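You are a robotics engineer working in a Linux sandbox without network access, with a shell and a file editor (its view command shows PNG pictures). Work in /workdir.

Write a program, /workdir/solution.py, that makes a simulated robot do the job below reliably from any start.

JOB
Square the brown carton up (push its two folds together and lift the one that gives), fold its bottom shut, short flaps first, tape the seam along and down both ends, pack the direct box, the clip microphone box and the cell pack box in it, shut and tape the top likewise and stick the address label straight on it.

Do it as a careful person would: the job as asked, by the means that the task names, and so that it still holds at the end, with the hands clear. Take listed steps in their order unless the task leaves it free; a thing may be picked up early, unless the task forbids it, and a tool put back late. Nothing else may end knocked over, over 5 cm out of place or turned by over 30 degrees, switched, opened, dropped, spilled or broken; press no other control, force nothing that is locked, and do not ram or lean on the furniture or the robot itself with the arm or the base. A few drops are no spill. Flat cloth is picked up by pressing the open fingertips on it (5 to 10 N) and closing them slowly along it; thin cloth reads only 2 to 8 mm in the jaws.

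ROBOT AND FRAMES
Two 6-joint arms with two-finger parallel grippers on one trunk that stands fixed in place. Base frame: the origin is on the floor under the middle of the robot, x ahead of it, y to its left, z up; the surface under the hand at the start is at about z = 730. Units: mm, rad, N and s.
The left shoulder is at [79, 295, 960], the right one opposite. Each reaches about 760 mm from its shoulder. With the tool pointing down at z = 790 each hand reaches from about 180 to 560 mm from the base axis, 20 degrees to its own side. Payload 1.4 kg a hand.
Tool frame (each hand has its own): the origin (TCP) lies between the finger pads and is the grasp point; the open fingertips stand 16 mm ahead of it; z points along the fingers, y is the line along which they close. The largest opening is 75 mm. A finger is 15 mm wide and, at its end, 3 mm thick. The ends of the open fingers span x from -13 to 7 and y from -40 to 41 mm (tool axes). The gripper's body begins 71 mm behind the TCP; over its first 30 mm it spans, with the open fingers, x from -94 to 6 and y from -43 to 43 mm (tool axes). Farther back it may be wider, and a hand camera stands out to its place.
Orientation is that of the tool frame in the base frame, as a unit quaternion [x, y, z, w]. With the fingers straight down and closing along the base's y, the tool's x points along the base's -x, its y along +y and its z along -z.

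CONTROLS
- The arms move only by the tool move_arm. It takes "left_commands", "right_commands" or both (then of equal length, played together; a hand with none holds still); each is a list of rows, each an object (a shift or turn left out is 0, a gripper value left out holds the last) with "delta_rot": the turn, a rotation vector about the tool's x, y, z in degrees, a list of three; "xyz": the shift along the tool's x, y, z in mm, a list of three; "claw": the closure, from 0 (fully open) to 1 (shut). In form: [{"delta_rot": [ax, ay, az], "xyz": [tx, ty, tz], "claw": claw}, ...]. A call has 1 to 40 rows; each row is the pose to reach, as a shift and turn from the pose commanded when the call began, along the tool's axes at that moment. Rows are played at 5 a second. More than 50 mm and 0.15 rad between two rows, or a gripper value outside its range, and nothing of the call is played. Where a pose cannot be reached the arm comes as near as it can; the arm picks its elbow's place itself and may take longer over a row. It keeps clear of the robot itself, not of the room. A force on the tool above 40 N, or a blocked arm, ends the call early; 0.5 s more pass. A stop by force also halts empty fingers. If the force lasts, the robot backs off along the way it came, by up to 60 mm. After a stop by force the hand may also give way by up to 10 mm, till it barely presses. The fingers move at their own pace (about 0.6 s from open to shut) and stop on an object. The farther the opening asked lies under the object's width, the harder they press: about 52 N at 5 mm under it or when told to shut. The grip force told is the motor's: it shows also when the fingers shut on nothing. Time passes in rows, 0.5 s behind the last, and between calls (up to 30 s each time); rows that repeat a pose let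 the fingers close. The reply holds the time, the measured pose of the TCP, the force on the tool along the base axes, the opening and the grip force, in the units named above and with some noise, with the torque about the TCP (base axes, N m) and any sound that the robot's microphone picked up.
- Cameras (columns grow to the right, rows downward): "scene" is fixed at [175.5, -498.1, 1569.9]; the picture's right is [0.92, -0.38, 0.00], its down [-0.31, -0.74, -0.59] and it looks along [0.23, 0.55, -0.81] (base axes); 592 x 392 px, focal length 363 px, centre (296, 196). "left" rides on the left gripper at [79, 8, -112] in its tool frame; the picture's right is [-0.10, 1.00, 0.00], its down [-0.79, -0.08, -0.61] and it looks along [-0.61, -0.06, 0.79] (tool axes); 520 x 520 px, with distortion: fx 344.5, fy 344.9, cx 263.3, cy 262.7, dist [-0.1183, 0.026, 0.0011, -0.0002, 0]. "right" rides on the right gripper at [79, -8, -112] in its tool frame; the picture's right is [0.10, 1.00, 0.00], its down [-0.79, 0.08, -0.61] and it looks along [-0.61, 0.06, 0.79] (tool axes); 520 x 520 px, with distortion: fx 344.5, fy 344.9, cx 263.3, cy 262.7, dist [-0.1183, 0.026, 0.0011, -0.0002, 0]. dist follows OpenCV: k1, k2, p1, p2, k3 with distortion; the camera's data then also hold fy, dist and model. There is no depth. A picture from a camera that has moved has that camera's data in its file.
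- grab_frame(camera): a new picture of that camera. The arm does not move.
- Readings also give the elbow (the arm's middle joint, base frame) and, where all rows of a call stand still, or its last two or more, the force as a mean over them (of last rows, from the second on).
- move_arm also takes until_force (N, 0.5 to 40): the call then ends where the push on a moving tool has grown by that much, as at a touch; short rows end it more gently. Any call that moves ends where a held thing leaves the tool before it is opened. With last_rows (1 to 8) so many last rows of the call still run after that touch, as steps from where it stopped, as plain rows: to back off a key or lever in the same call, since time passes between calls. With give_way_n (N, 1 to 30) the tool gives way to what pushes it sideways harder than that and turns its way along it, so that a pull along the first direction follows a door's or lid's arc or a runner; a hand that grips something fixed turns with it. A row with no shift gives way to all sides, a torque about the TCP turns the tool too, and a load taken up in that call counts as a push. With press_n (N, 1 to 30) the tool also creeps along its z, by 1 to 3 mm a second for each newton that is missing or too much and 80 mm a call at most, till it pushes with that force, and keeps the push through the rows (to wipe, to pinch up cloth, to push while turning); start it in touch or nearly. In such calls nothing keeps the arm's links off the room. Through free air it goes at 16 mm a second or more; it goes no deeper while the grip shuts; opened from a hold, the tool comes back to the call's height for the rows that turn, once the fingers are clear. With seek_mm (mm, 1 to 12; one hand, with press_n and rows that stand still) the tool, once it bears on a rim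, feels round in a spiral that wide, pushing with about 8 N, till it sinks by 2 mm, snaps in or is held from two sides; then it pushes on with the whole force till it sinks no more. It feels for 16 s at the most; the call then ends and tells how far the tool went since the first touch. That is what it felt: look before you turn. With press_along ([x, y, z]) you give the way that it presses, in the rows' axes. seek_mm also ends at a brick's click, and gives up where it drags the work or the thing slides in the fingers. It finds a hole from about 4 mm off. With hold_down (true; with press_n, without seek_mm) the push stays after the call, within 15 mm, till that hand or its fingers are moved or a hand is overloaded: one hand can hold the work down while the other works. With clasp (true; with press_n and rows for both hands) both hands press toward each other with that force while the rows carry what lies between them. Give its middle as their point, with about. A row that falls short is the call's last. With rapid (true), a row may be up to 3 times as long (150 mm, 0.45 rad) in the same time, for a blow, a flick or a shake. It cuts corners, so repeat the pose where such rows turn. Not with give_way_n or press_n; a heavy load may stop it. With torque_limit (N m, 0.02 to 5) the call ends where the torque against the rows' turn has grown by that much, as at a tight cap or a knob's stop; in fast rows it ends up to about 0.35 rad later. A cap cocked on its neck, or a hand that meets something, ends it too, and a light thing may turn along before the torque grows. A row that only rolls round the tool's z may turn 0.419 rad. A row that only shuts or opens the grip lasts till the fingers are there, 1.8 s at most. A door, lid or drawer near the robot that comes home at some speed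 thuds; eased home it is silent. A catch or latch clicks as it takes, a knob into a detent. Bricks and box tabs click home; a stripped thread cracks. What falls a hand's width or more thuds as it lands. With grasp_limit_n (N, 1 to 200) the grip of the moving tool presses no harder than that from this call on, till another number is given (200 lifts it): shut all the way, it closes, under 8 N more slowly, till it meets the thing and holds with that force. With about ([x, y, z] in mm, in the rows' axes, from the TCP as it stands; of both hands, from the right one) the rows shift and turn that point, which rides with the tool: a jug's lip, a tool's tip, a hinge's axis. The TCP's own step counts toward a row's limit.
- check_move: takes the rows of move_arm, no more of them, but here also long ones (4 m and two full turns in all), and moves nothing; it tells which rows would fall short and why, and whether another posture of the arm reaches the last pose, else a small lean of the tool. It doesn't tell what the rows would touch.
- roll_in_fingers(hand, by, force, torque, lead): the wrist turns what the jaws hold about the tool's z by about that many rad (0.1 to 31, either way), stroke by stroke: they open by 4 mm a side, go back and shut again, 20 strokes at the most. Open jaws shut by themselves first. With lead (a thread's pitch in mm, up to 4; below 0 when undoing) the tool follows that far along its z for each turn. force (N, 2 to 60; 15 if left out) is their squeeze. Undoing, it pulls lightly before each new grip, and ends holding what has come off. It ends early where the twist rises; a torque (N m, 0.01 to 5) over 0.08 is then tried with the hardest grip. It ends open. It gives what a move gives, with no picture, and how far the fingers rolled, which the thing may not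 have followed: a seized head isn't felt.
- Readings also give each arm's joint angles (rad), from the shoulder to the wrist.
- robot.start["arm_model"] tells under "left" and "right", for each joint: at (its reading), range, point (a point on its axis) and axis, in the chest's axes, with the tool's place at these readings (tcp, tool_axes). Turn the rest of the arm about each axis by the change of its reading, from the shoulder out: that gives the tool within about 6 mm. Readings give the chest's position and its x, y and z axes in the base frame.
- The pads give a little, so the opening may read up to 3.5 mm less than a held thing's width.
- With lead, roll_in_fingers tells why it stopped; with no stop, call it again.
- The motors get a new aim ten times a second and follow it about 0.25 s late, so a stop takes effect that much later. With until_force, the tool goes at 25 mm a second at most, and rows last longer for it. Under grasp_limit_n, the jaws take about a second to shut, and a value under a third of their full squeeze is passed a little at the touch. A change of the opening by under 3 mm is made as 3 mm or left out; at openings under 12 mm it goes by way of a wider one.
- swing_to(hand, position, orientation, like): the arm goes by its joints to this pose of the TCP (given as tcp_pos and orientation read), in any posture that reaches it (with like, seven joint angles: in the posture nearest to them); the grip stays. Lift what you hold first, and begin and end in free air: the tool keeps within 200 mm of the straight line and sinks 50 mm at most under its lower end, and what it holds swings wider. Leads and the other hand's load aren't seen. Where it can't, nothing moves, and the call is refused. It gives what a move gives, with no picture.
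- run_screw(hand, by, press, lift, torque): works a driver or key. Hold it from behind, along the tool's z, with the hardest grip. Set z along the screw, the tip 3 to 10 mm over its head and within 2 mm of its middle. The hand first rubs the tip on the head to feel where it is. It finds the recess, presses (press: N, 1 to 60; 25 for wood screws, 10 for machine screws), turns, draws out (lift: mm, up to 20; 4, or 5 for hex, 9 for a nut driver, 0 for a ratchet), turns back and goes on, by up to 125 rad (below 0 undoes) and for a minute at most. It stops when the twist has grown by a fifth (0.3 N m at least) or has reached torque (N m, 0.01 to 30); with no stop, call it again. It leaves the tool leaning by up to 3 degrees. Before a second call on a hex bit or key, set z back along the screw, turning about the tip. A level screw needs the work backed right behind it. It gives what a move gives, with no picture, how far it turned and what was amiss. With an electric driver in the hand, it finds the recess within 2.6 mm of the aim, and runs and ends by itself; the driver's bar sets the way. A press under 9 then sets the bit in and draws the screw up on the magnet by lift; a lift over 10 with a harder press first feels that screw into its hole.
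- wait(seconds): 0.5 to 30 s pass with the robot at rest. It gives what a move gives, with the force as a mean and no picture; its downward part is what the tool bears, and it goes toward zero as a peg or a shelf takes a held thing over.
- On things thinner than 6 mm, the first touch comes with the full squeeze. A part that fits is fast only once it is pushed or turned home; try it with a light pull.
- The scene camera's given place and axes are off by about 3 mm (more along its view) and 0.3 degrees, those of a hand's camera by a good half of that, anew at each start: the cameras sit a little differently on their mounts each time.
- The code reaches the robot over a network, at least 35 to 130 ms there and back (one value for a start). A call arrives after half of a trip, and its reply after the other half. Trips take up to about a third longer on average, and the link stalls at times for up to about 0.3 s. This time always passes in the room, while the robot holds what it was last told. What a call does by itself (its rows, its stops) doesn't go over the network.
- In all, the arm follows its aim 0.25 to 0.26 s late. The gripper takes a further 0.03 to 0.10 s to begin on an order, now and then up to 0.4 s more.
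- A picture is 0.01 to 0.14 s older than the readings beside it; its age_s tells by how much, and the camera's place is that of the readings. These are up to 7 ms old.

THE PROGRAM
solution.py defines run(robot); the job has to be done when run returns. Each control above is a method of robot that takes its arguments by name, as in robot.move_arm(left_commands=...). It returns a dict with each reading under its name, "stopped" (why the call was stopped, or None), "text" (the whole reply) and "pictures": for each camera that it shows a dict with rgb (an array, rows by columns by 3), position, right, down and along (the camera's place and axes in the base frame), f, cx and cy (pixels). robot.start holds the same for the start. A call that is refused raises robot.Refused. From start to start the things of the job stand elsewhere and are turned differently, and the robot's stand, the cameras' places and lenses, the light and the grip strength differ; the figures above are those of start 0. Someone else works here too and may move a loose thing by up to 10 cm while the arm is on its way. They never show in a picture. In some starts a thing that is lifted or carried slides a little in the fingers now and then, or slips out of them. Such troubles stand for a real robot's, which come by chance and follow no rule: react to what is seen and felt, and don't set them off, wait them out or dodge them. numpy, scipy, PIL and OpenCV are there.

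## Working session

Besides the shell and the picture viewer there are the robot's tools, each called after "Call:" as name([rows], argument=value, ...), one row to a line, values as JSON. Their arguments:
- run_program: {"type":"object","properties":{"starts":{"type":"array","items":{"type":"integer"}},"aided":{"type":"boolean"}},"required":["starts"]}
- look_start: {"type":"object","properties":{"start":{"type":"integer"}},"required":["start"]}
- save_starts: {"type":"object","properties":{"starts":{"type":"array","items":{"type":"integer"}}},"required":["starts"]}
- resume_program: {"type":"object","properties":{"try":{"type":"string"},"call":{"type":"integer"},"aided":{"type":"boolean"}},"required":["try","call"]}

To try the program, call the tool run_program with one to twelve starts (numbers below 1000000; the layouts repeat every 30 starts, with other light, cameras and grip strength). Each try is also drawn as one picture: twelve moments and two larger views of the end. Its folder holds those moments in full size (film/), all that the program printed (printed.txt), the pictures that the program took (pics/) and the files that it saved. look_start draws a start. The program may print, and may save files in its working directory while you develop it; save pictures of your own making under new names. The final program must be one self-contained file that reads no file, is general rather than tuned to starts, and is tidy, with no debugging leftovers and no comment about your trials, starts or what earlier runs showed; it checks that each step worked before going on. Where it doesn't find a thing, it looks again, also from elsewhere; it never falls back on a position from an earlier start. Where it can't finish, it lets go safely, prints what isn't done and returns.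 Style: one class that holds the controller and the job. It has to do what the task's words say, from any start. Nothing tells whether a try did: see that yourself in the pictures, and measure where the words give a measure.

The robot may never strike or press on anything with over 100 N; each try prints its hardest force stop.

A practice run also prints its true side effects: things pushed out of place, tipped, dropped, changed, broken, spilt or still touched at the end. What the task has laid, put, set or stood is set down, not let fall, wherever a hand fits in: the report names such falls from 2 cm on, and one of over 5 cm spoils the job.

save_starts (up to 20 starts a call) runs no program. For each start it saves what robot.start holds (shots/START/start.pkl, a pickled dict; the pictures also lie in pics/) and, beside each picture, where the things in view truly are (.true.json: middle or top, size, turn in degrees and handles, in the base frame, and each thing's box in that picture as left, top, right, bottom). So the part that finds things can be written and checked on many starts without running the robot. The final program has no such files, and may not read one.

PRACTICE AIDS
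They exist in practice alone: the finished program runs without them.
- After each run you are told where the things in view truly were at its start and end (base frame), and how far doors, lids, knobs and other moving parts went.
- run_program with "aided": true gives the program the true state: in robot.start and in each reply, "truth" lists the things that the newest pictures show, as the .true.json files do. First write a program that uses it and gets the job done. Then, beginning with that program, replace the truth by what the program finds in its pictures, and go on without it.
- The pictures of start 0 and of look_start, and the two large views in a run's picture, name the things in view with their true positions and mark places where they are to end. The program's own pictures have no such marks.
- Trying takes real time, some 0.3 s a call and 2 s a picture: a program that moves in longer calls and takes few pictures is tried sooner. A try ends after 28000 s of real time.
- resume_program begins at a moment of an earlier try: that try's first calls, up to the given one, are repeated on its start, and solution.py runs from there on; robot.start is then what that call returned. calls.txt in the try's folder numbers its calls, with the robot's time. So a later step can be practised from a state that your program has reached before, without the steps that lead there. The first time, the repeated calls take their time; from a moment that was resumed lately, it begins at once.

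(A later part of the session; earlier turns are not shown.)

View /workdir/runs/092_start78/film.png

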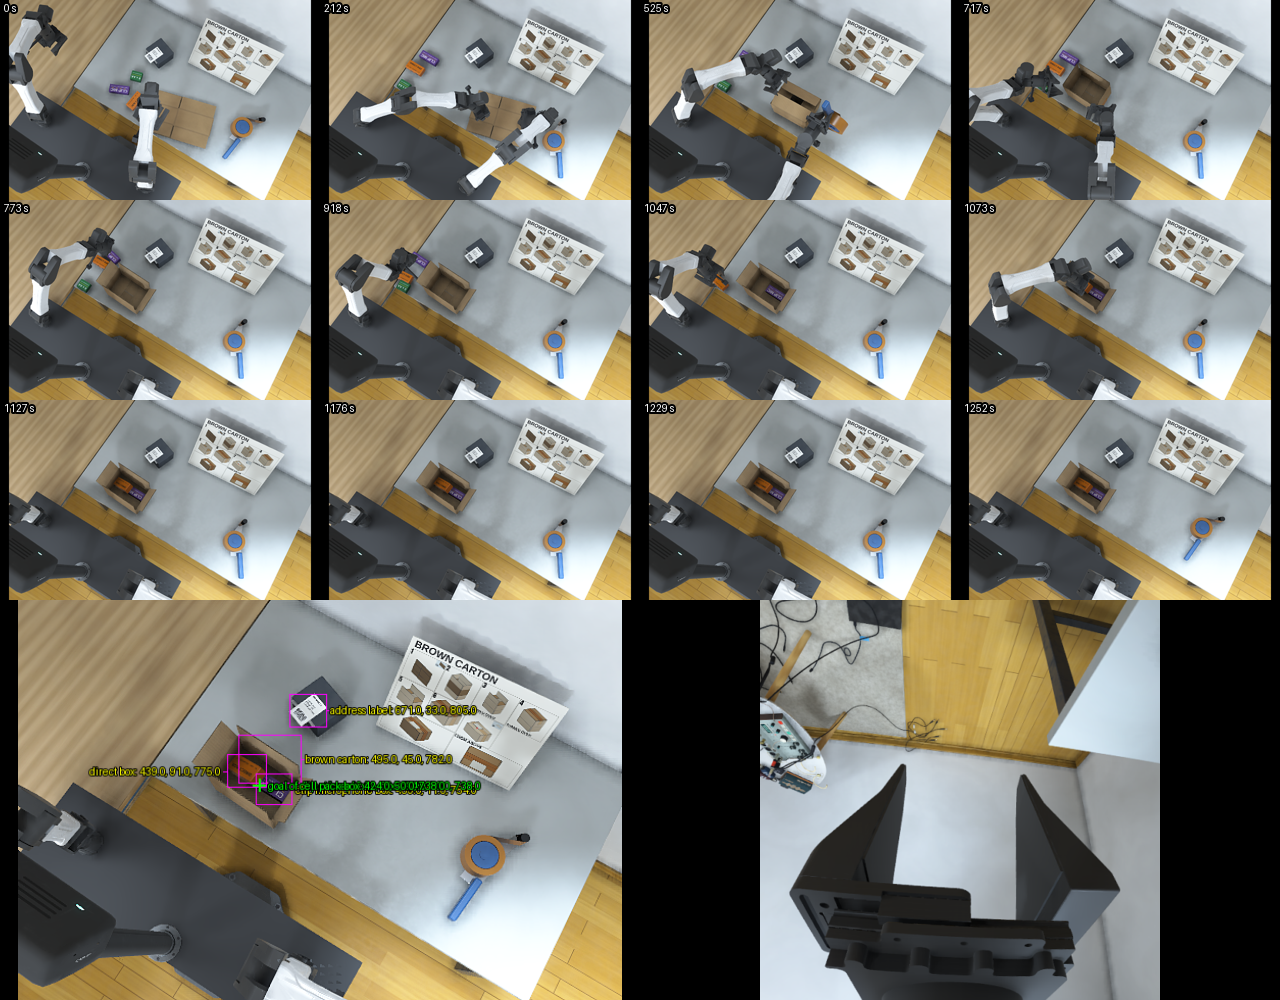

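```bash
cd /workdir; wc -l src/*.py; cat src/h_pack.py
```

```text
   304 src/a_geometry.py
    94 src/a_pictures.py
   129 src/a_poses.py
   367 src/b_motion.py
   425 src/c_vision.py
   169 src/d_stations.py
   407 src/e_handling.py
   313 src/f_carton.py
   120 src/g_tape.py
   172 src/h_pack.py
    81 src/i_work.py
     4 src/z_run.py
  2585 total

    # ---------------------------------------------------------------------------------------------- packing

    def in_carton(self, name):
        """Whether the left hand's camera sees a box's colour in the open carton."""
        c, Y = self.frame()
        self.travel('left', shifted(self.packing_pose('direct box', c, Y, 185)[0], 20 * UP), hold=2)
        view = self.picture('left')
        opening = np.zeros_like(view.hidden)
        paint(opening, view, corners(part(c + 47 * UP, (66, 96, 1), Y)))
        shown = tint(view, self.things[name].colour)[0][opening > view.hidden]
        return shown.mean() > 0.02

    def pack_box(self, name):
        box = self.things[name]
        grips, girth = self.packing_grips(box), 2 * box.parts[0].half[1]
        if self.grip_ease('left', box, grips, girth + 20).argmax():
            box.R = box.R @ rz(180)
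        box = self.take('left', name, grips[0], girth, 18)

        def at(up):
            pose, place = self.packing_pose(name, *self.frame(), up)
            return place[0] - pose[1] @ box.grip[0], pose[1]

        self.approach('carton', lambda: {'left': self.bearing_load('left', at(185))}, {})
        self.check_grip('left')
        self.move({'left': [self.bearing_load('left', at(up)) for up in (140, 95)]})
        self.move({'left': self.bearing_load('left', at(14))}, step=15, hold=2)
        self.move({'left': at(6)}, step=5, hold=1)
        self.grip('left', girth + 6)
        self.packed.append(name)
        box.holder = None
        box.p, box.R = self.packing_pose(name, *self.frame(), 0)[1][0], self.frame()[1] @ rz(90)
        self.move({'left': at(35)}, step=15)
        if name == 'direct box':
            self.nudge(box)
        self.move({'left': [at(up) for up in (95, 140, 185)]}, hold=1)
        if not self.in_carton(name):
            self.packed.remove(name)
            self.mislaid.add(name)
            raise RuntimeError(f'the {name} is not in the carton')

    def nudge(self, box):
        """Pushes the first box against the near wall of the carton."""
        c, Y = self.frame()

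        def at(x, up, lean):
            return tip_at(c + Y @ vec(x, -5, up - 45), Y @ ry(lean) @ rx(-3) @ rz(-90) @ DOWN)

        self.grip('left', 0)
        self.move({'left': [at(28, 52, -10), at(28, 25, -10), at(-17, 25, 6)]}, step=10, hold=1)
        self.move({'left': at(0, 50, 0)}, step=15)
        box.p = level(c + Y @ vec(-44, PACKING[box.name][0][1], 0), box.p[2])

    def pack(self):
        self.review()
        for name in BOXES:
            if name not in self.packed:
                self.park_boxes()
                if self.things['carton'].shape[TOP:TOP + 2].min() > -15:
                    self.bring('pack')
                if self.things['carton'].shape[TOP:TOP + 2].max() > -15:
                    self.bend_flaps_out()
                self.pack_box(name)

    # -------------------------------------------------------------------------------------------- labelling

    def label_pick(self, hold, depth, up):
        """The left tool's pose with its fingertips so far in from the free end of the label on the feeder."""
        feeder = self.things['feeder']
        end = LABEL_ON_FEEDER - vec(0, LABEL[0].half[1] - depth, -up)
        return tip_at(feeder.p + feeder.R @ end, feeder.R @ rz(180) @ label_axes(*hold))

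    def label_lay(self, hold, y, up):
        c, Y = self.frame()
        return tip_at(c + Y @ vec(LABEL_ASIDE, y, 53 + up), Y @ label_axes(60, *hold[1:]))

    def label_hold(self):
        """The ease of the best way to pinch the label, and its pitch, skew and flip."""
        plans = []
        for hold in itertools.product((72, 80, 64, 56), range(-45, 46, 15), (0, 1)):
            pick = self.ease('left', [self.label_pick(hold, *at) for at in ((-25, 20), (13, 0), (-10, 80))], 26, ['feeder'])
            lay = self.ease('left', [self.label_lay(hold, *at) for at in ((31, 12), (30, 90), (80, 40))], 10, ['carton', *BOXES])
            ease = min(pick.min(), lay.min())
            plans.append((min(ease, 15) - 0.06 * abs(hold[1]) - 0.15 * abs(hold[0] - 72), ease, hold))
        return max(plans)[1:]

    def dab(self, y, force, up=0):
        """The right hand's aim for pressing on the label."""
        c, Y = self.frame()
        point = c + Y @ vec(LABEL_ASIDE, y, 53 + up)
        return self.pushing('right', tip_at(point, Y @ ry(-10) @ rx(30) @ DOWN), (point, -force * UP))

    def label_on_feeder(self, cameras):
        views, R = [self.picture(camera) for camera in cameras], self.things['feeder'].R
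        return self.label_brightness(views, R) > 1.45 * max(self.label_brightness(views, R @ rz(180)), 0.5)

    def pick_label(self):
        """Pinches the free end of the label and draws it off the feeder."""
        hold = self.hold = self.label_hold()[1]
        self.approach('feeder', lambda: {'left': self.label_pick(hold, -30, 25)}, {'left': 26})
        if not self.label_on_feeder(['scene', 'left']):
            place = self.things['feeder'].p
            self.find_feeder(self.views_around(place), place - 130, place + 130)
            raise RuntimeError('the label is not where it was')
        self.move({'left': self.label_pick(hold, -15, 0)}, hold=1)
        lead = self.settle('left', self.label_pick(hold, -15, 0))
        self.move({'left': shifted(self.label_pick(hold, 13, 0), lead)}, step=6, hold=2)
        self.grip('left', 0, grasp_limit_n=200)
        self.move({'left': [self.label_pick(hold, *at) for at in ((13, 15), (10, 45), (0, 70), (-10, 100))]}, step=5)
        label = self.things['label'] = new_thing('label', 'pale', LABEL, 0)
        pinch = tip_at(np.zeros(3), label_axes(90, *hold[1:]))
        label.holder, label.grip = 'left', compose(invert(pinch), (vec(0, -32, 0), np.eye(3)))

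    def lay_label(self):
        """Lays the label along the seam, and pins it with the right hand while the left one lets go."""
        def at(y, up, lead=0):
            return shifted(self.label_lay(self.hold, y, up), lead)

        self.approach('carton', lambda: {'left': at(30, 90)}, {})
        if self.label_on_feeder(['scene']):
            del self.things['label']
            raise RuntimeError('the label has stayed on the feeder')
        self.move({'left': at(31, 60)}, hold=1)
        lead = self.settle('left', at(31, 60))
        self.move({'left': at(31, 12, lead)}, step=5, hold=1)
        del self.things['label']
        self.labelled = True
        with self.keeping('left'):
            self.travel('right', self.dab(-60, 0, 60), 0)
        self.move({'right': self.dab(-25, 0, 12)})
        self.move({'right': self.dab(-25, 5)}, step=4, hold=2)
        self.move({'left': at(31, 14, lead)}, width={'left': 10}, hold=3)
        self.move({'left': [at(42, 14, lead), at(70, 20, lead), at(90, 60, lead)]}, step=5)
        with self.keeping('right'):
            self.rest('left')
        self.move({'right': self.dab(-25, 0, 20)}, step=10)

    def label_on_carton(self):
        """The place and skew of the label on the carton's top, or None if there is none."""
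        c, Y = self.frame()
        x, y = np.meshgrid(np.arange(-68.0, 69), np.arange(-98.0, 99))
        top = c + np.dstack([x, y, 0 * x + 53]) @ Y.T
        shown = np.array([self.shown(view, tint(view, 'pale')[0], top) for view in self.views_around(c + 53 * UP)])
        pale = (np.nansum(shown, 0) > 0.5 * np.isfinite(shown).sum(0)).astype(np.uint8)
        patches = cv2.findContours(cv2.morphologyEx(pale, cv2.MORPH_OPEN, np.ones((3, 3))), cv2.RETR_EXTERNAL,
                                   cv2.CHAIN_APPROX_SIMPLE)[0]
        patch = max(map(cv2.convexHull, patches), key=cv2.contourArea, default=None)
        if patch is None or cv2.contourArea(patch) < 2500:
            return None
        middle, _, angle = cv2.minAreaRect(patch)
        return vec(*middle) - (68, 98), wrap(angle, 90)

    def label(self):
        """Sticks the label on the carton and presses it down along its length."""
        self.rest('right')
        if not self.labelled:
            if not self.load('left'):
                self.bring('tape')
                self.pick_label()
            self.lay_label()
        self.travel('right', self.dab(0, 0, 25), 0)
        for y in (0, 20, 38):
            self.move({'right': self.dab(y, 0, 20)})
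            self.move({'right': self.dab(y, 5)}, step=5, hold=2)
            self.move({'right': self.dab(y, 0, 20)}, step=10)
        self.rest('right')
        found = self.label_on_carton()
        if found is None:
            self.labelled = False
            raise RuntimeError('the label is not on the carton')
        print(f'The label is {abs(found[1]):.0f} degrees off the line of the seam.')
```

```bash
cd /workdir; cat src/e_handling.py
```

```text
    # ------------------------------------------------------------------------------- taking and setting down

    def holding(self, hand, width):
        return abs(self.reply[hand + '_width'] - width) < 9 and self.reply[hand + '_gripper_force'] > 4

    def bearing_load(self, hand, pose, *loads):
        """The aim for a pose with the weight of what the hand holds, and further loads."""
        thing = self.load(hand)
        if thing:
            p, R = compose(pose, thing.grip)
            loads += ((p + R @ thing.balance, thing.weight * UP),)
        return self.pushing(hand, pose, *loads) if loads else pose

    def check_grip(self, hand):
        """Looks whether the hand's load has slid between the pads, and if so measures how it lies now."""
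        thing = self.load(hand)
        if not self.holding(hand, thing.girth):
            raise RuntimeError(f'the {thing.name} has left the hand')
        views, old = [self.picture(hand)], copy.copy(thing)
        self.fit([thing], views, (12, 6, 4), spread=(8, 2, 3, 1, 4, 3))
        if thing.match < 0.5:
            p, R = self.pose(hand)
            swings = [turn(R[:, 1] * np.radians(angle)) for angle in (0, -20, 20, -45, 45)]
            starts = [(p + swing @ (old.p + along * old.R[:, 0] - p), swing @ old.R)
                      for swing in swings for along in (0, -30, 30, 60, 90)]
            self.fit_best(thing, views + [self.picture('scene')], starts, spread=(20, 2, 12, 1, 10, 3))
        slid = np.linalg.norm(thing.p - old.p) > 4 or angle_between(thing.R, old.R) > 6
        if not slid or thing.match < 0.5 or thing.doubt > 12:
            thing.p, thing.R, thing.grip = old.p, old.R, old.grip

    def take(self, hand, name, grip, girth, force):
        """Takes a thing from the table with a grip given in its frame, and lifts it."""
        thing, opening = self.things[name], opening_for(name, girth)

        def at(up):
            return shifted(compose((thing.p, thing.R), grip), up * UP)

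        self.approach(name, lambda: {hand: at(60)}, {hand: opening})
        self.move({hand: at(22)}, hold=1)
        self.move({hand: shifted(at(0), self.settle(hand, at(22)))}, step=10, hold=1)
        self.grip(hand, 0, grasp_limit_n=force)
        lifts = at(12), at(LIFT)
        thing.holder, thing.girth, thing.origin = hand, girth, (thing.p, thing.R)
        self.homes.setdefault(name, thing.origin)
        measured = compose(invert(self.pose(hand)), thing.origin)[0]
        thing.grip = vec(measured[0], invert(grip)[0][1], measured[2]), invert(grip)[1]
        if not self.holding(hand, girth):
            raise RuntimeError(f'the fingers have missed the {name}')
        self.move({hand: [self.bearing_load(hand, pose) for pose in lifts]}, step=12, hold=2)
        self.check_grip(hand)
        if thing.grip[0][2] > measured[2] + 9:
            self.release(hand, thing.origin)
            raise RuntimeError(f'the {name} has slid in the fingers')
        return thing

    def over(self, hand, place, up):
        """The tool's pose with its load so high over a place."""
        return shifted(compose(place, invert(self.load(hand).grip)), up * UP)

    def drawn_in(self, hand, place):
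        """A place for the hand's load, as much nearer to the shoulder as it takes to reach it."""
        places = [(place[0] + short * unit(level(SHOULDER[hand] - place[0], 0)), place[1]) for short in range(0, 121, 10)]
        return next((near for near in places
                     if all(slack(self.inverse(hand, self.over(hand, near, up))) > -8 for up in (0, 60))), place)

    def release(self, hand, place):
        """Lowers the hand's load onto the table, where it gets this pose, and leaves it."""
        place = self.drawn_in(hand, place)
        thing, above = self.load(hand), self.over(hand, place, 60)
        self.move({hand: self.bearing_load(hand, self.over(hand, place, 12))}, step=15, hold=1)
        self.move({hand: self.over(hand, place, -1)}, step=5, hold=2)
        self.grip(hand, opening_for(thing.name, thing.girth))
        thing.holder, thing.p, thing.R = None, *place
        self.move({hand: above}, hold=1)
        self.glance(thing.name)

    def set_down(self, hand, place):
        self.travel(hand, self.bearing_load(hand, self.over(hand, self.drawn_in(hand, place), LIFT)), hold=2)
        self.check_grip(hand)
        self.release(hand, place)

    def grip_ease(self, hand, thing, grips, opening):
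        """For each grip, how easily a hand gets to a thing with it and away again."""
        poses = [shifted(compose((thing.p, thing.R), grip), up * UP) for grip in grips for up in (0, 60)]
        flat = ('carton',) if self.things['carton'].shape[SHEAR] < 20 else ()
        ease = self.ease(hand, poses, opening, (thing.name, 'table', *flat))
        ground = [(p + hand_balls(hand, opening)[:12, :3] @ R.T)[:, 2].min() - TABLE - 20 for p, R in poses[::2]]
        return np.minimum(ease.reshape(-1, 2).min(1), ground)

    # -------------------------------------------------------------------------------------- clearing the way

    def packing_pose(self, name, c, Y, up):
        """The left tool's pose, and the box's, with a box so high over its place in the upright carton."""
        (x, y), offset, lean = PACKING[name]
        box = self.things[name]
        tilt = rx(np.interp(up, (95, 185), (0, -12))) @ ry(np.interp(up, (14, 70, 185), (lean, lean, -12)))
        place = c + Y @ vec(x, y, box.parts[0].half[2] - 45 + up), Y @ tilt @ rz(90)
        return compose(place, box_grip(box, 180, 0, offset, 11)[0]), place

    def packing_grips(self, box):
        return [box_grip(box, yaw, 0, PACKING[box.name][1], 11)[0] for yaw in (180, 0)]

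    @contextmanager
    def supposing(self, **changes):
        """Within this, the named things are thought replaced, or gone."""
        present = self.things
        self.things = {name: thing for name, thing in {**present, **changes}.items() if thing}
        try:
            yield
        finally:
            self.things = present

    def carton_for_packing(self):
        """The open carton where it is, or will be, while it is packed."""
        carton = self.things['carton']
        if self.turns == UPRIGHT and carton.shape[TOP:TOP + 2].min() < -15:
            return carton
        return self.posed_carton(UPRIGHT, *self.stations['pack'], np.r_[90, [90] * 4, -40, -40, 0, 0])

    def readiness(self, box, direct=True):
        """How easily the left hand could take a box for packing; unless direct, any grip counts for a little."""
        opening = 2 * box.parts[0].half[1] + 20
        with self.supposing(carton=self.carton_for_packing()):
            ease = self.grip_ease('left', box, self.packing_grips(box), opening).max()
            if ease < 9 and not direct:
                grips = [box_grip(box, yaw, pitch, 0, 18)[0] for yaw in (0, 180) for pitch in (0, 24, 45)]
                ease = max(ease, min(self.grip_ease('left', box, grips, opening).max(), 9))
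        return ease

    def transfer_plan(self, hand, box, places):
        """The best (worth, grip, girth, place) to take a box to one of some (worth, box) places with a hand."""
        yaws = range(0, 360, 90 if box.parts[0].half[0] < 32 else 180)
        grips = [box_grip(box, yaw, pitch, 0, 18) + (abs(pitch),)
                 for yaw in yaws for pitch in (0, 12, -12, 24, -24, 36, -36, 45, -45, 52, -52, 60, -60)]
        opening = min(WIDEST, max(girth for _, girth, _ in grips) + 20)
        start = self.grip_ease(hand, box, [grip for grip, _, _ in grips], opening)
        usable = [k for k in np.argsort(-start)[:8] if start[k] > -1]
        plans = []
        for worth, place in places[:40] if usable else []:
            for spin in yaws if len(yaws) == 2 else (0, 180):
                turned = copy.copy(place)
                turned.R = place.R @ rz(spin)
                end = self.grip_ease(hand, turned, [grips[k][0] for k in usable], opening)
                plans += [(min(start[k], there, 12) + worth - 0.05 * grips[k][2], *grips[k][:2], (turned.p, turned.R))
                          for k, there in zip(usable, end) if there > -1]
        return max(plans, key=lambda plan: plan[0], default=None)

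    def transfer(self, hand, name, plan):
        """Carries out a plan to move a box, and tells whether there was one."""
        if plan:
            self.take(hand, name, *plan[1:3], 25)
            self.set_down(hand, plan[3])
            if hand == 'right':
                self.rest(hand)
        return bool(plan)

    def parking_places(self, box, reserved, direct):
        """Places for a box that are out of the way and handy for packing, each with its worth, the best first."""
        places = self.free_places(box, reserved, range(230, 680, 30), range(140, 520, 30), range(0, 180, 30))
        places = sorted(places, key=lambda place: 0.02 * place[1].p[0] - min(place[0], 20))[:220]
        places = [(min(room, self.readiness(moved, direct), 20), moved) for room, moved in places]
        return sorted(places, key=lambda place: -place[0] - 0.02 * place[1].p[1])

    def room_to_pack(self, box, others, reserved):
        """Balls that fill the room for the next box and the hand on it, from which the other boxes have to keep."""
        if min(self.room_for(box, reserved), self.readiness(box)) < 6:
            with self.supposing(**dict.fromkeys(others)):
                places = self.parking_places(box, reserved, True)[:30]
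            box = max(places, default=(0, box), key=lambda place: place[0] + 0.2 * min(self.readiness(place[1]), 10))[1]
        grips, opening = self.packing_grips(box), 2 * box.parts[0].half[1] + 20
        with self.supposing(carton=self.carton_for_packing(), **dict.fromkeys(others)):
            p, R = compose((box.p, box.R), grips[self.grip_ease('left', box, grips, opening).argmax()])
        hand = hand_balls('left', opening)
        return np.vstack([np.c_[p + hand[:, :3] @ R.T, hand[:, 3]], self.load_balls(box, (box.p, box.R))])

    def box_handiness(self, box):
        grips = [box_grip(box, yaw, pitch, 0, 18)[0] for yaw in range(0, 360, 90 if box.parts[0].half[0] < 32 else 180)
                 for pitch in (0, 24, 45)]
        return max(self.grip_ease(hand, box, grips, WIDEST).max() for hand in HANDS)

    def park(self, name, reserved, urgent, towed):
        """Moves a box if it should be and can be moved, and tells so; unless it is urgent, it may wait less handily."""
        box = self.things[name]
        state, places = min(self.room_for(box, reserved), self.readiness(box, urgent)), []
        if state > 5:
            return False
        for direct, least in [(True, state + 4)] if urgent else [(True, 5), (False, state + 4)]:
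            places = [place for place in self.parking_places(box, reserved, direct) if place[0] > least]
            if self.transfer('left', name, self.transfer_plan('left', box, places)):
                return True
        if places and towed:
            return self.fetch_box(name)
        return bool(places) and self.transfer('right', name, self.relay_plan(box))

    def fetch_box(self, name):
        """Tows a box that no hand can grip to where one can, and tells whether it did."""
        box = self.things[name]
        shift = self.fetching(box, self.box_handiness) if self.box_handiness(box) < 0 else None
        if shift is not None:
            self.tow(name, shift)
        return shift is not None

    def park_boxes(self):
        """Moves the boxes that are in the way to the left, and the next one to be packed to where it is handy."""
        first, *others = [name for name in BOXES if name not in self.packed]
        reserved = self.reserved(self.stations if self.turns != UPRIGHT else ['pack'])
        wider = np.vstack([reserved, self.room_to_pack(self.things[first], others, reserved)])
        for _ in range(4 + 3 * len(others)):
            names = sorted([first] + others, key=lambda name: -self.things[name].p[1])
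            if not any(self.park(name, reserved if name == first else wider, name == first, towed)
                       for towed in (False, True) for name in names):
                return

    def relay_plan(self, box):
        """A plan for the right hand to bring a box to where the left one gets it well."""
        points = np.vstack([lattice(piece, 40) for piece in parts_of(self.things['carton'])])
        places = self.free_places(box, np.c_[points, np.full(len(points), 8)], range(280, 620, 40), range(-160, 240, 40),
                                  range(0, 180, 45))
        grips = [box_grip(box, yaw, pitch, 0, 18)[0] for yaw in (0, 180) for pitch in (0, 24)]
        places = [(min(room, self.grip_ease('left', moved, grips, WIDEST).max(), 12) - 0.01 * moved.p[1], moved)
                  for room, moved in places if room > 5 and np.linalg.norm(moved.p - box.p) > 50]
        return self.transfer_plan('right', box, sorted([p for p in places if p[0] > 4], key=lambda place: -place[0]))

    def carrying(self, place):
        """The ease of the best grip for carrying the gun to a place, and that grip."""
        gun, there = self.things['gun'], copy.copy(self.things['gun'])
        there.p, there.R = place
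        ease = np.minimum(self.grip_ease('right', gun, GUN_CARRY, 66), self.grip_ease('right', there, GUN_CARRY, 66))
        best = np.argmax(np.minimum(ease, 14) - 0.5 * np.arange(len(ease)))
        return ease[best], GUN_CARRY[best]

    def carry_gun(self, place):
        self.take('right', 'gun', self.carrying(place)[1], 22, 200)
        self.set_down('right', place)

    def gun_handiness(self, gun):
        return self.grip_ease('right', gun, GUN_CARRY, 66).max()

    def fetch_gun(self):
        """Tows the gun to where the right hand can grip it."""
        self.homes.setdefault('gun', (self.things['gun'].p, self.things['gun'].R))
        shift = self.fetching(self.things['gun'], self.gun_handiness)
        if shift is None:
            raise RuntimeError('the gun cannot be gripped')
        self.tow('gun', shift)

    def ready_gun(self):
        """Turns the gun to where the right hand can take it for work, clear of the carton's stations."""
        gun = self.things['gun']
        reserved = self.reserved(self.stations if self.things['carton'].shape[SHEAR] < 20 else ['tape'])

        def worth(room, placed):
            return min(room, self.grip_ease('right', placed, [GUN_WORK], 66)[0], 20)

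        for _ in range(5):
            now = worth(self.room_for(gun, reserved), gun)
            if now > min(self.gun_worth - 6, 6):
                return
            places = self.free_places(gun, reserved, range(300, 600, 30), range(-680, -330, 30), range(20, 120, 10))
            places = sorted([(worth(*place), place[1]) for place in places], key=lambda place: -place[0])[:60]
            self.gun_worth = places[0][0] if places else now
            places = [(min(value, self.carrying((placed.p, placed.R))[0] + 8), placed) for value, placed in places]
            value, best = max(places, default=(now, None),
                              key=lambda place: place[0] - 0.01 * np.linalg.norm(place[1].p - gun.p))
            if value > max(now, min(self.gun_worth - 6, 4)):
                self.carry_gun((best.p, best.R))
                self.rest('right')
                return
            if self.gun_worth > now + 6:
                self.fetch_gun()
        raise RuntimeError('there is no place for the gun')

    def return_gun(self):
        """Puts the gun back as it lay; where the grip does not reach that far, it is towed the last of the way."""
        p, R = self.homes['gun']
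        places = [(p + short * unit(level(SHOULDER['right'] - p, 0)), R) for short in range(0, 161, 10)]
        for _ in range(7):
            gun = self.look('gun')
            off, straight = np.linalg.norm(gun.p - p), angle_between(gun.R, R) < 15
            if straight and off < 25:
                return
            place = next((place for place in places if self.carrying(place)[0] > 0), None)
            if straight and off < (np.linalg.norm(place[0] - p) + 25 if place else 170):
                self.tow('gun', level(p - gun.p, 0))
            elif place:
                self.carry_gun(place)
            else:
                self.fetch_gun()
        raise RuntimeError('the gun is not back in its place')

    # ------------------------------------------------------------------------- sliding things under the fingertips

    def drag_way(self):
        """The poses through which the flat carton best gets past the other things to its squaring place."""
        (c, Y), (goal, heading) = self.frame(), self.stations['square']
        start, end = vec(*c[:2], 0), vec(*goal[:2], wrap(bearing(heading[:, 0]) - bearing(Y[:, 0])))
        rim = lattice(part((0, 0, 0), (121, 171, 0)), 30)
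        rim = rim[(np.abs(rim[:, :2]) > (120, 170)).any(1)]
        obstacles, plans = self.obstacles(('table', 'carton')), []
        turning = [start[:2], (start + end)[:2] / 2]
        turning += [end[:2] + by for by in itertools.product(range(-120, 61, 30), range(-90, 91, 45))]
        for place, shares in itertools.product(turning, ((0, 1), (0.5, 0.5))):
            stops = [start] + [vec(*place, share * end[2]) for share in shares] + [end]
            legs = [np.linalg.norm((b - a) * (1, 1, 3)) for a, b in zip(stops, stops[1:])]
            way = np.vstack([start] + [np.linspace(a, b, 1 + int(np.ceil(leg / 15)))[1:]
                                       for a, b, leg in zip(stops, stops[1:], legs)])
            middles, axes = np.c_[way[:, :2], np.full(len(way), TABLE + 10)], rz(way[:, 2]) @ Y
            rims = middles[:, None] + rim @ np.swapaxes(axes, 1, 2)
            room = np.minimum(gaps(np.concatenate([rims, 0 * rims[..., :1]], -1), obstacles),
                              self.on_table(middles[:, None]) - 60)
            plans.append((sum(legs) + (np.maximum(18 - room, 0) ** 2).sum() / 4, list(zip(middles, axes))))
        return min(plans, key=lambda plan: plan[0])[1]

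    def drag_holds(self, way):
        """How easily the hands lead the flat carton along a way, and each one's spot on it, heading and roll."""
        Y, plans = way[len(way) // 2][1], []
        for slant, shift in itertools.product((0, -20, 20, -40, 40), ((0, 0, 0), (-40, 0, 0), (0, 40, 0), (40, 0, 0))):
            holds, eases, postures = {}, [], {}
            for hand in HANDS:
                spot = np.clip((shift + rz(slant) @ vec(0, 90 * SIDE[hand], 0)) @ Y, (-100, -150, 0), (100, 150, 0))
                points = np.array([c + A @ spot for c, A in (way[0], way[len(way) // 2], way[-1])])
                points = np.vstack([points, points[::2] + 40 * UP])
                leans = list(itertools.product(-SIDE[hand] * vec(80, 60, 40, 20), (0, -40, 40)))
                ease = self.ease(hand, [on_top(point, *lean) for lean in leans for point in points], 0, ('table', 'carton'))
                ease = np.minimum(ease.reshape(len(leans), -1).min(1), 20) - 0.1 * np.arange(len(leans))
                holds[hand] = spot, *leans[ease.argmax()]
                postures[hand] = np.array([self.inverse(hand, on_top(point, *holds[hand][1:])) for point in points])
                eases += [ease.max(), self.on_table(points) - 10]
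            if min(eases) > -10:
                eases.append(ball_gaps(*[self.balls(hand, postures[hand], 0) for hand in HANDS]).min() - 20)
            plans.append((min(eases) - 0.05 * (abs(slant) + np.abs(shift).sum()), holds))
        return max(plans, key=lambda plan: plan[0])

    def drag(self, name, way, holds, force):
        """Presses fingertips on a thing and leads it along a way; a hold is a spot on it and the lean of the tool."""
        thing, last = self.things[name], len(way) - 1

        def aim(hand, k, push, up):
            point, before = (way[i][0] + way[i][1] @ holds[hand][0] for i in (k, max(k - 1, 0)))
            pull = 0.4 * (push + thing.weight) * (point - before) / max(np.linalg.norm(point - before), 2) * (push > 0)
            return self.pushing(hand, on_top(point + up * UP, *holds[hand][1:]), (point, pull - push * UP))

        def play(*stages, **options):
            self.move({hand: [aim(hand, *stage) for stage in stages] for hand in holds}, **options)

        self.gather({hand: aim(hand, 0, 0, 40) for hand in holds}, dict.fromkeys(holds, 0))
        before = points_of(thing)
        self.glance(name)
        if np.abs(points_of(thing) - before).mean() < 6:
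            play((0, 0, 6), step=12)
            play((0, force, -1), step=4, hold=2)
            play(*[(k, force, -1) for k in range(len(way))], step=8, hold=2)
            thing.p, thing.R = compose(way[last], compose(invert(way[0]), (thing.p, thing.R)))
            play((last, 0, 8), (last, 0, 40), step=12, hold=1)

    def towing(self, thing, shift):
        """How easily a hand slides a thing by a shift, the way of its top and that hand's hold."""
        behind_hub = thing.R @ GUN[0].centre - 26 * unit(shift)
        top = level(thing.p + behind_hub * (thing.name == 'gun'), points_of(thing)[:, 2].max())
        points, plans = [top, top + shift, top + 40 * UP, top + shift + 40 * UP], []
        for hand in HANDS:
            headings = bearing(top - SHOULDER[hand]) + vec(0, -20, 20)
            leans = [(heading, roll, lean) for lean, roll in ((38, 0), (46, 0), (54, 50), (54, -50), (62, 75), (62, -75))
                     for heading in headings]
            ease = self.ease(hand, [on_top(point, *lean) for lean in leans for point in points], 0, [thing.name])
            ease = np.minimum(ease.reshape(len(leans), -1).min(1), 15) - 0.1 * np.arange(len(leans))
            plans.append((ease.max(), {hand: (np.zeros(3), *leans[ease.argmax()])}))
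        ease, holds = max(plans, key=lambda plan: plan[0])
        return ease, [(top + share * shift, np.eye(3)) for share in np.linspace(0, 1, 6)], holds

    def tow(self, name, shift):
        thing = self.things[name]
        self.drag(name, *self.towing(thing, shift)[1:], 3 + 1.5 * thing.weight)
        self.seek(name)

    def fetching(self, thing, handiness):
        """The shift that makes a thing the most handy and by which it can be towed, if one does it any good."""
        points = np.vstack([lattice(piece, 30) for piece in parts_of(thing, hidden=True)])
        others, now, plans = self.obstacles(('table', thing.name)), handiness(thing), []

        def room(shift):
            return min(gaps(np.c_[points + shift, np.zeros(len(points))], others), self.on_table(points + shift) + 20)

        for length, angle in itertools.product((40, 80, 120), range(0, 360, 20)):
            moved, shift = copy.copy(thing), rz(angle) @ vec(length, 0, 0)
            moved.p = thing.p + shift
            if min(room(share * shift) for share in (0.3, 0.6, 1)) > min(room(0) - 1, 10):
                plans.append((min(handiness(moved), 14) - 0.02 * length, shift))
        plans = sorted([plan for plan in plans if plan[0] > now + 5], key=lambda plan: -plan[0])
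        return next((shift for _, shift in plans if self.towing(thing, shift)[0] > -3), None)

    def move_flat_carton(self):
        """Drags the flat carton, stroke by stroke, till it lies well for squaring."""
        wanted = min(self.comfort('square', *self.stations['square']) - 4, 10)
        for _ in range(10):
            self.look('carton')
            way = self.drag_way()
            if len(way) < 2 or self.comfort('square', *self.frame()) > wanted:
                return
            way = [pose for pose in way if angle_between(pose[1], way[0][1]) < 62]
            for count in (len(way), len(way) * 2 // 3, len(way) // 3):
                ease, holds = self.drag_holds(way[:max(count, 2)])
                if ease > 6:
                    break
            self.drag('carton', way[:max(count, 2)], holds, 3)
        raise RuntimeError('the flat carton does not come to its place')
```

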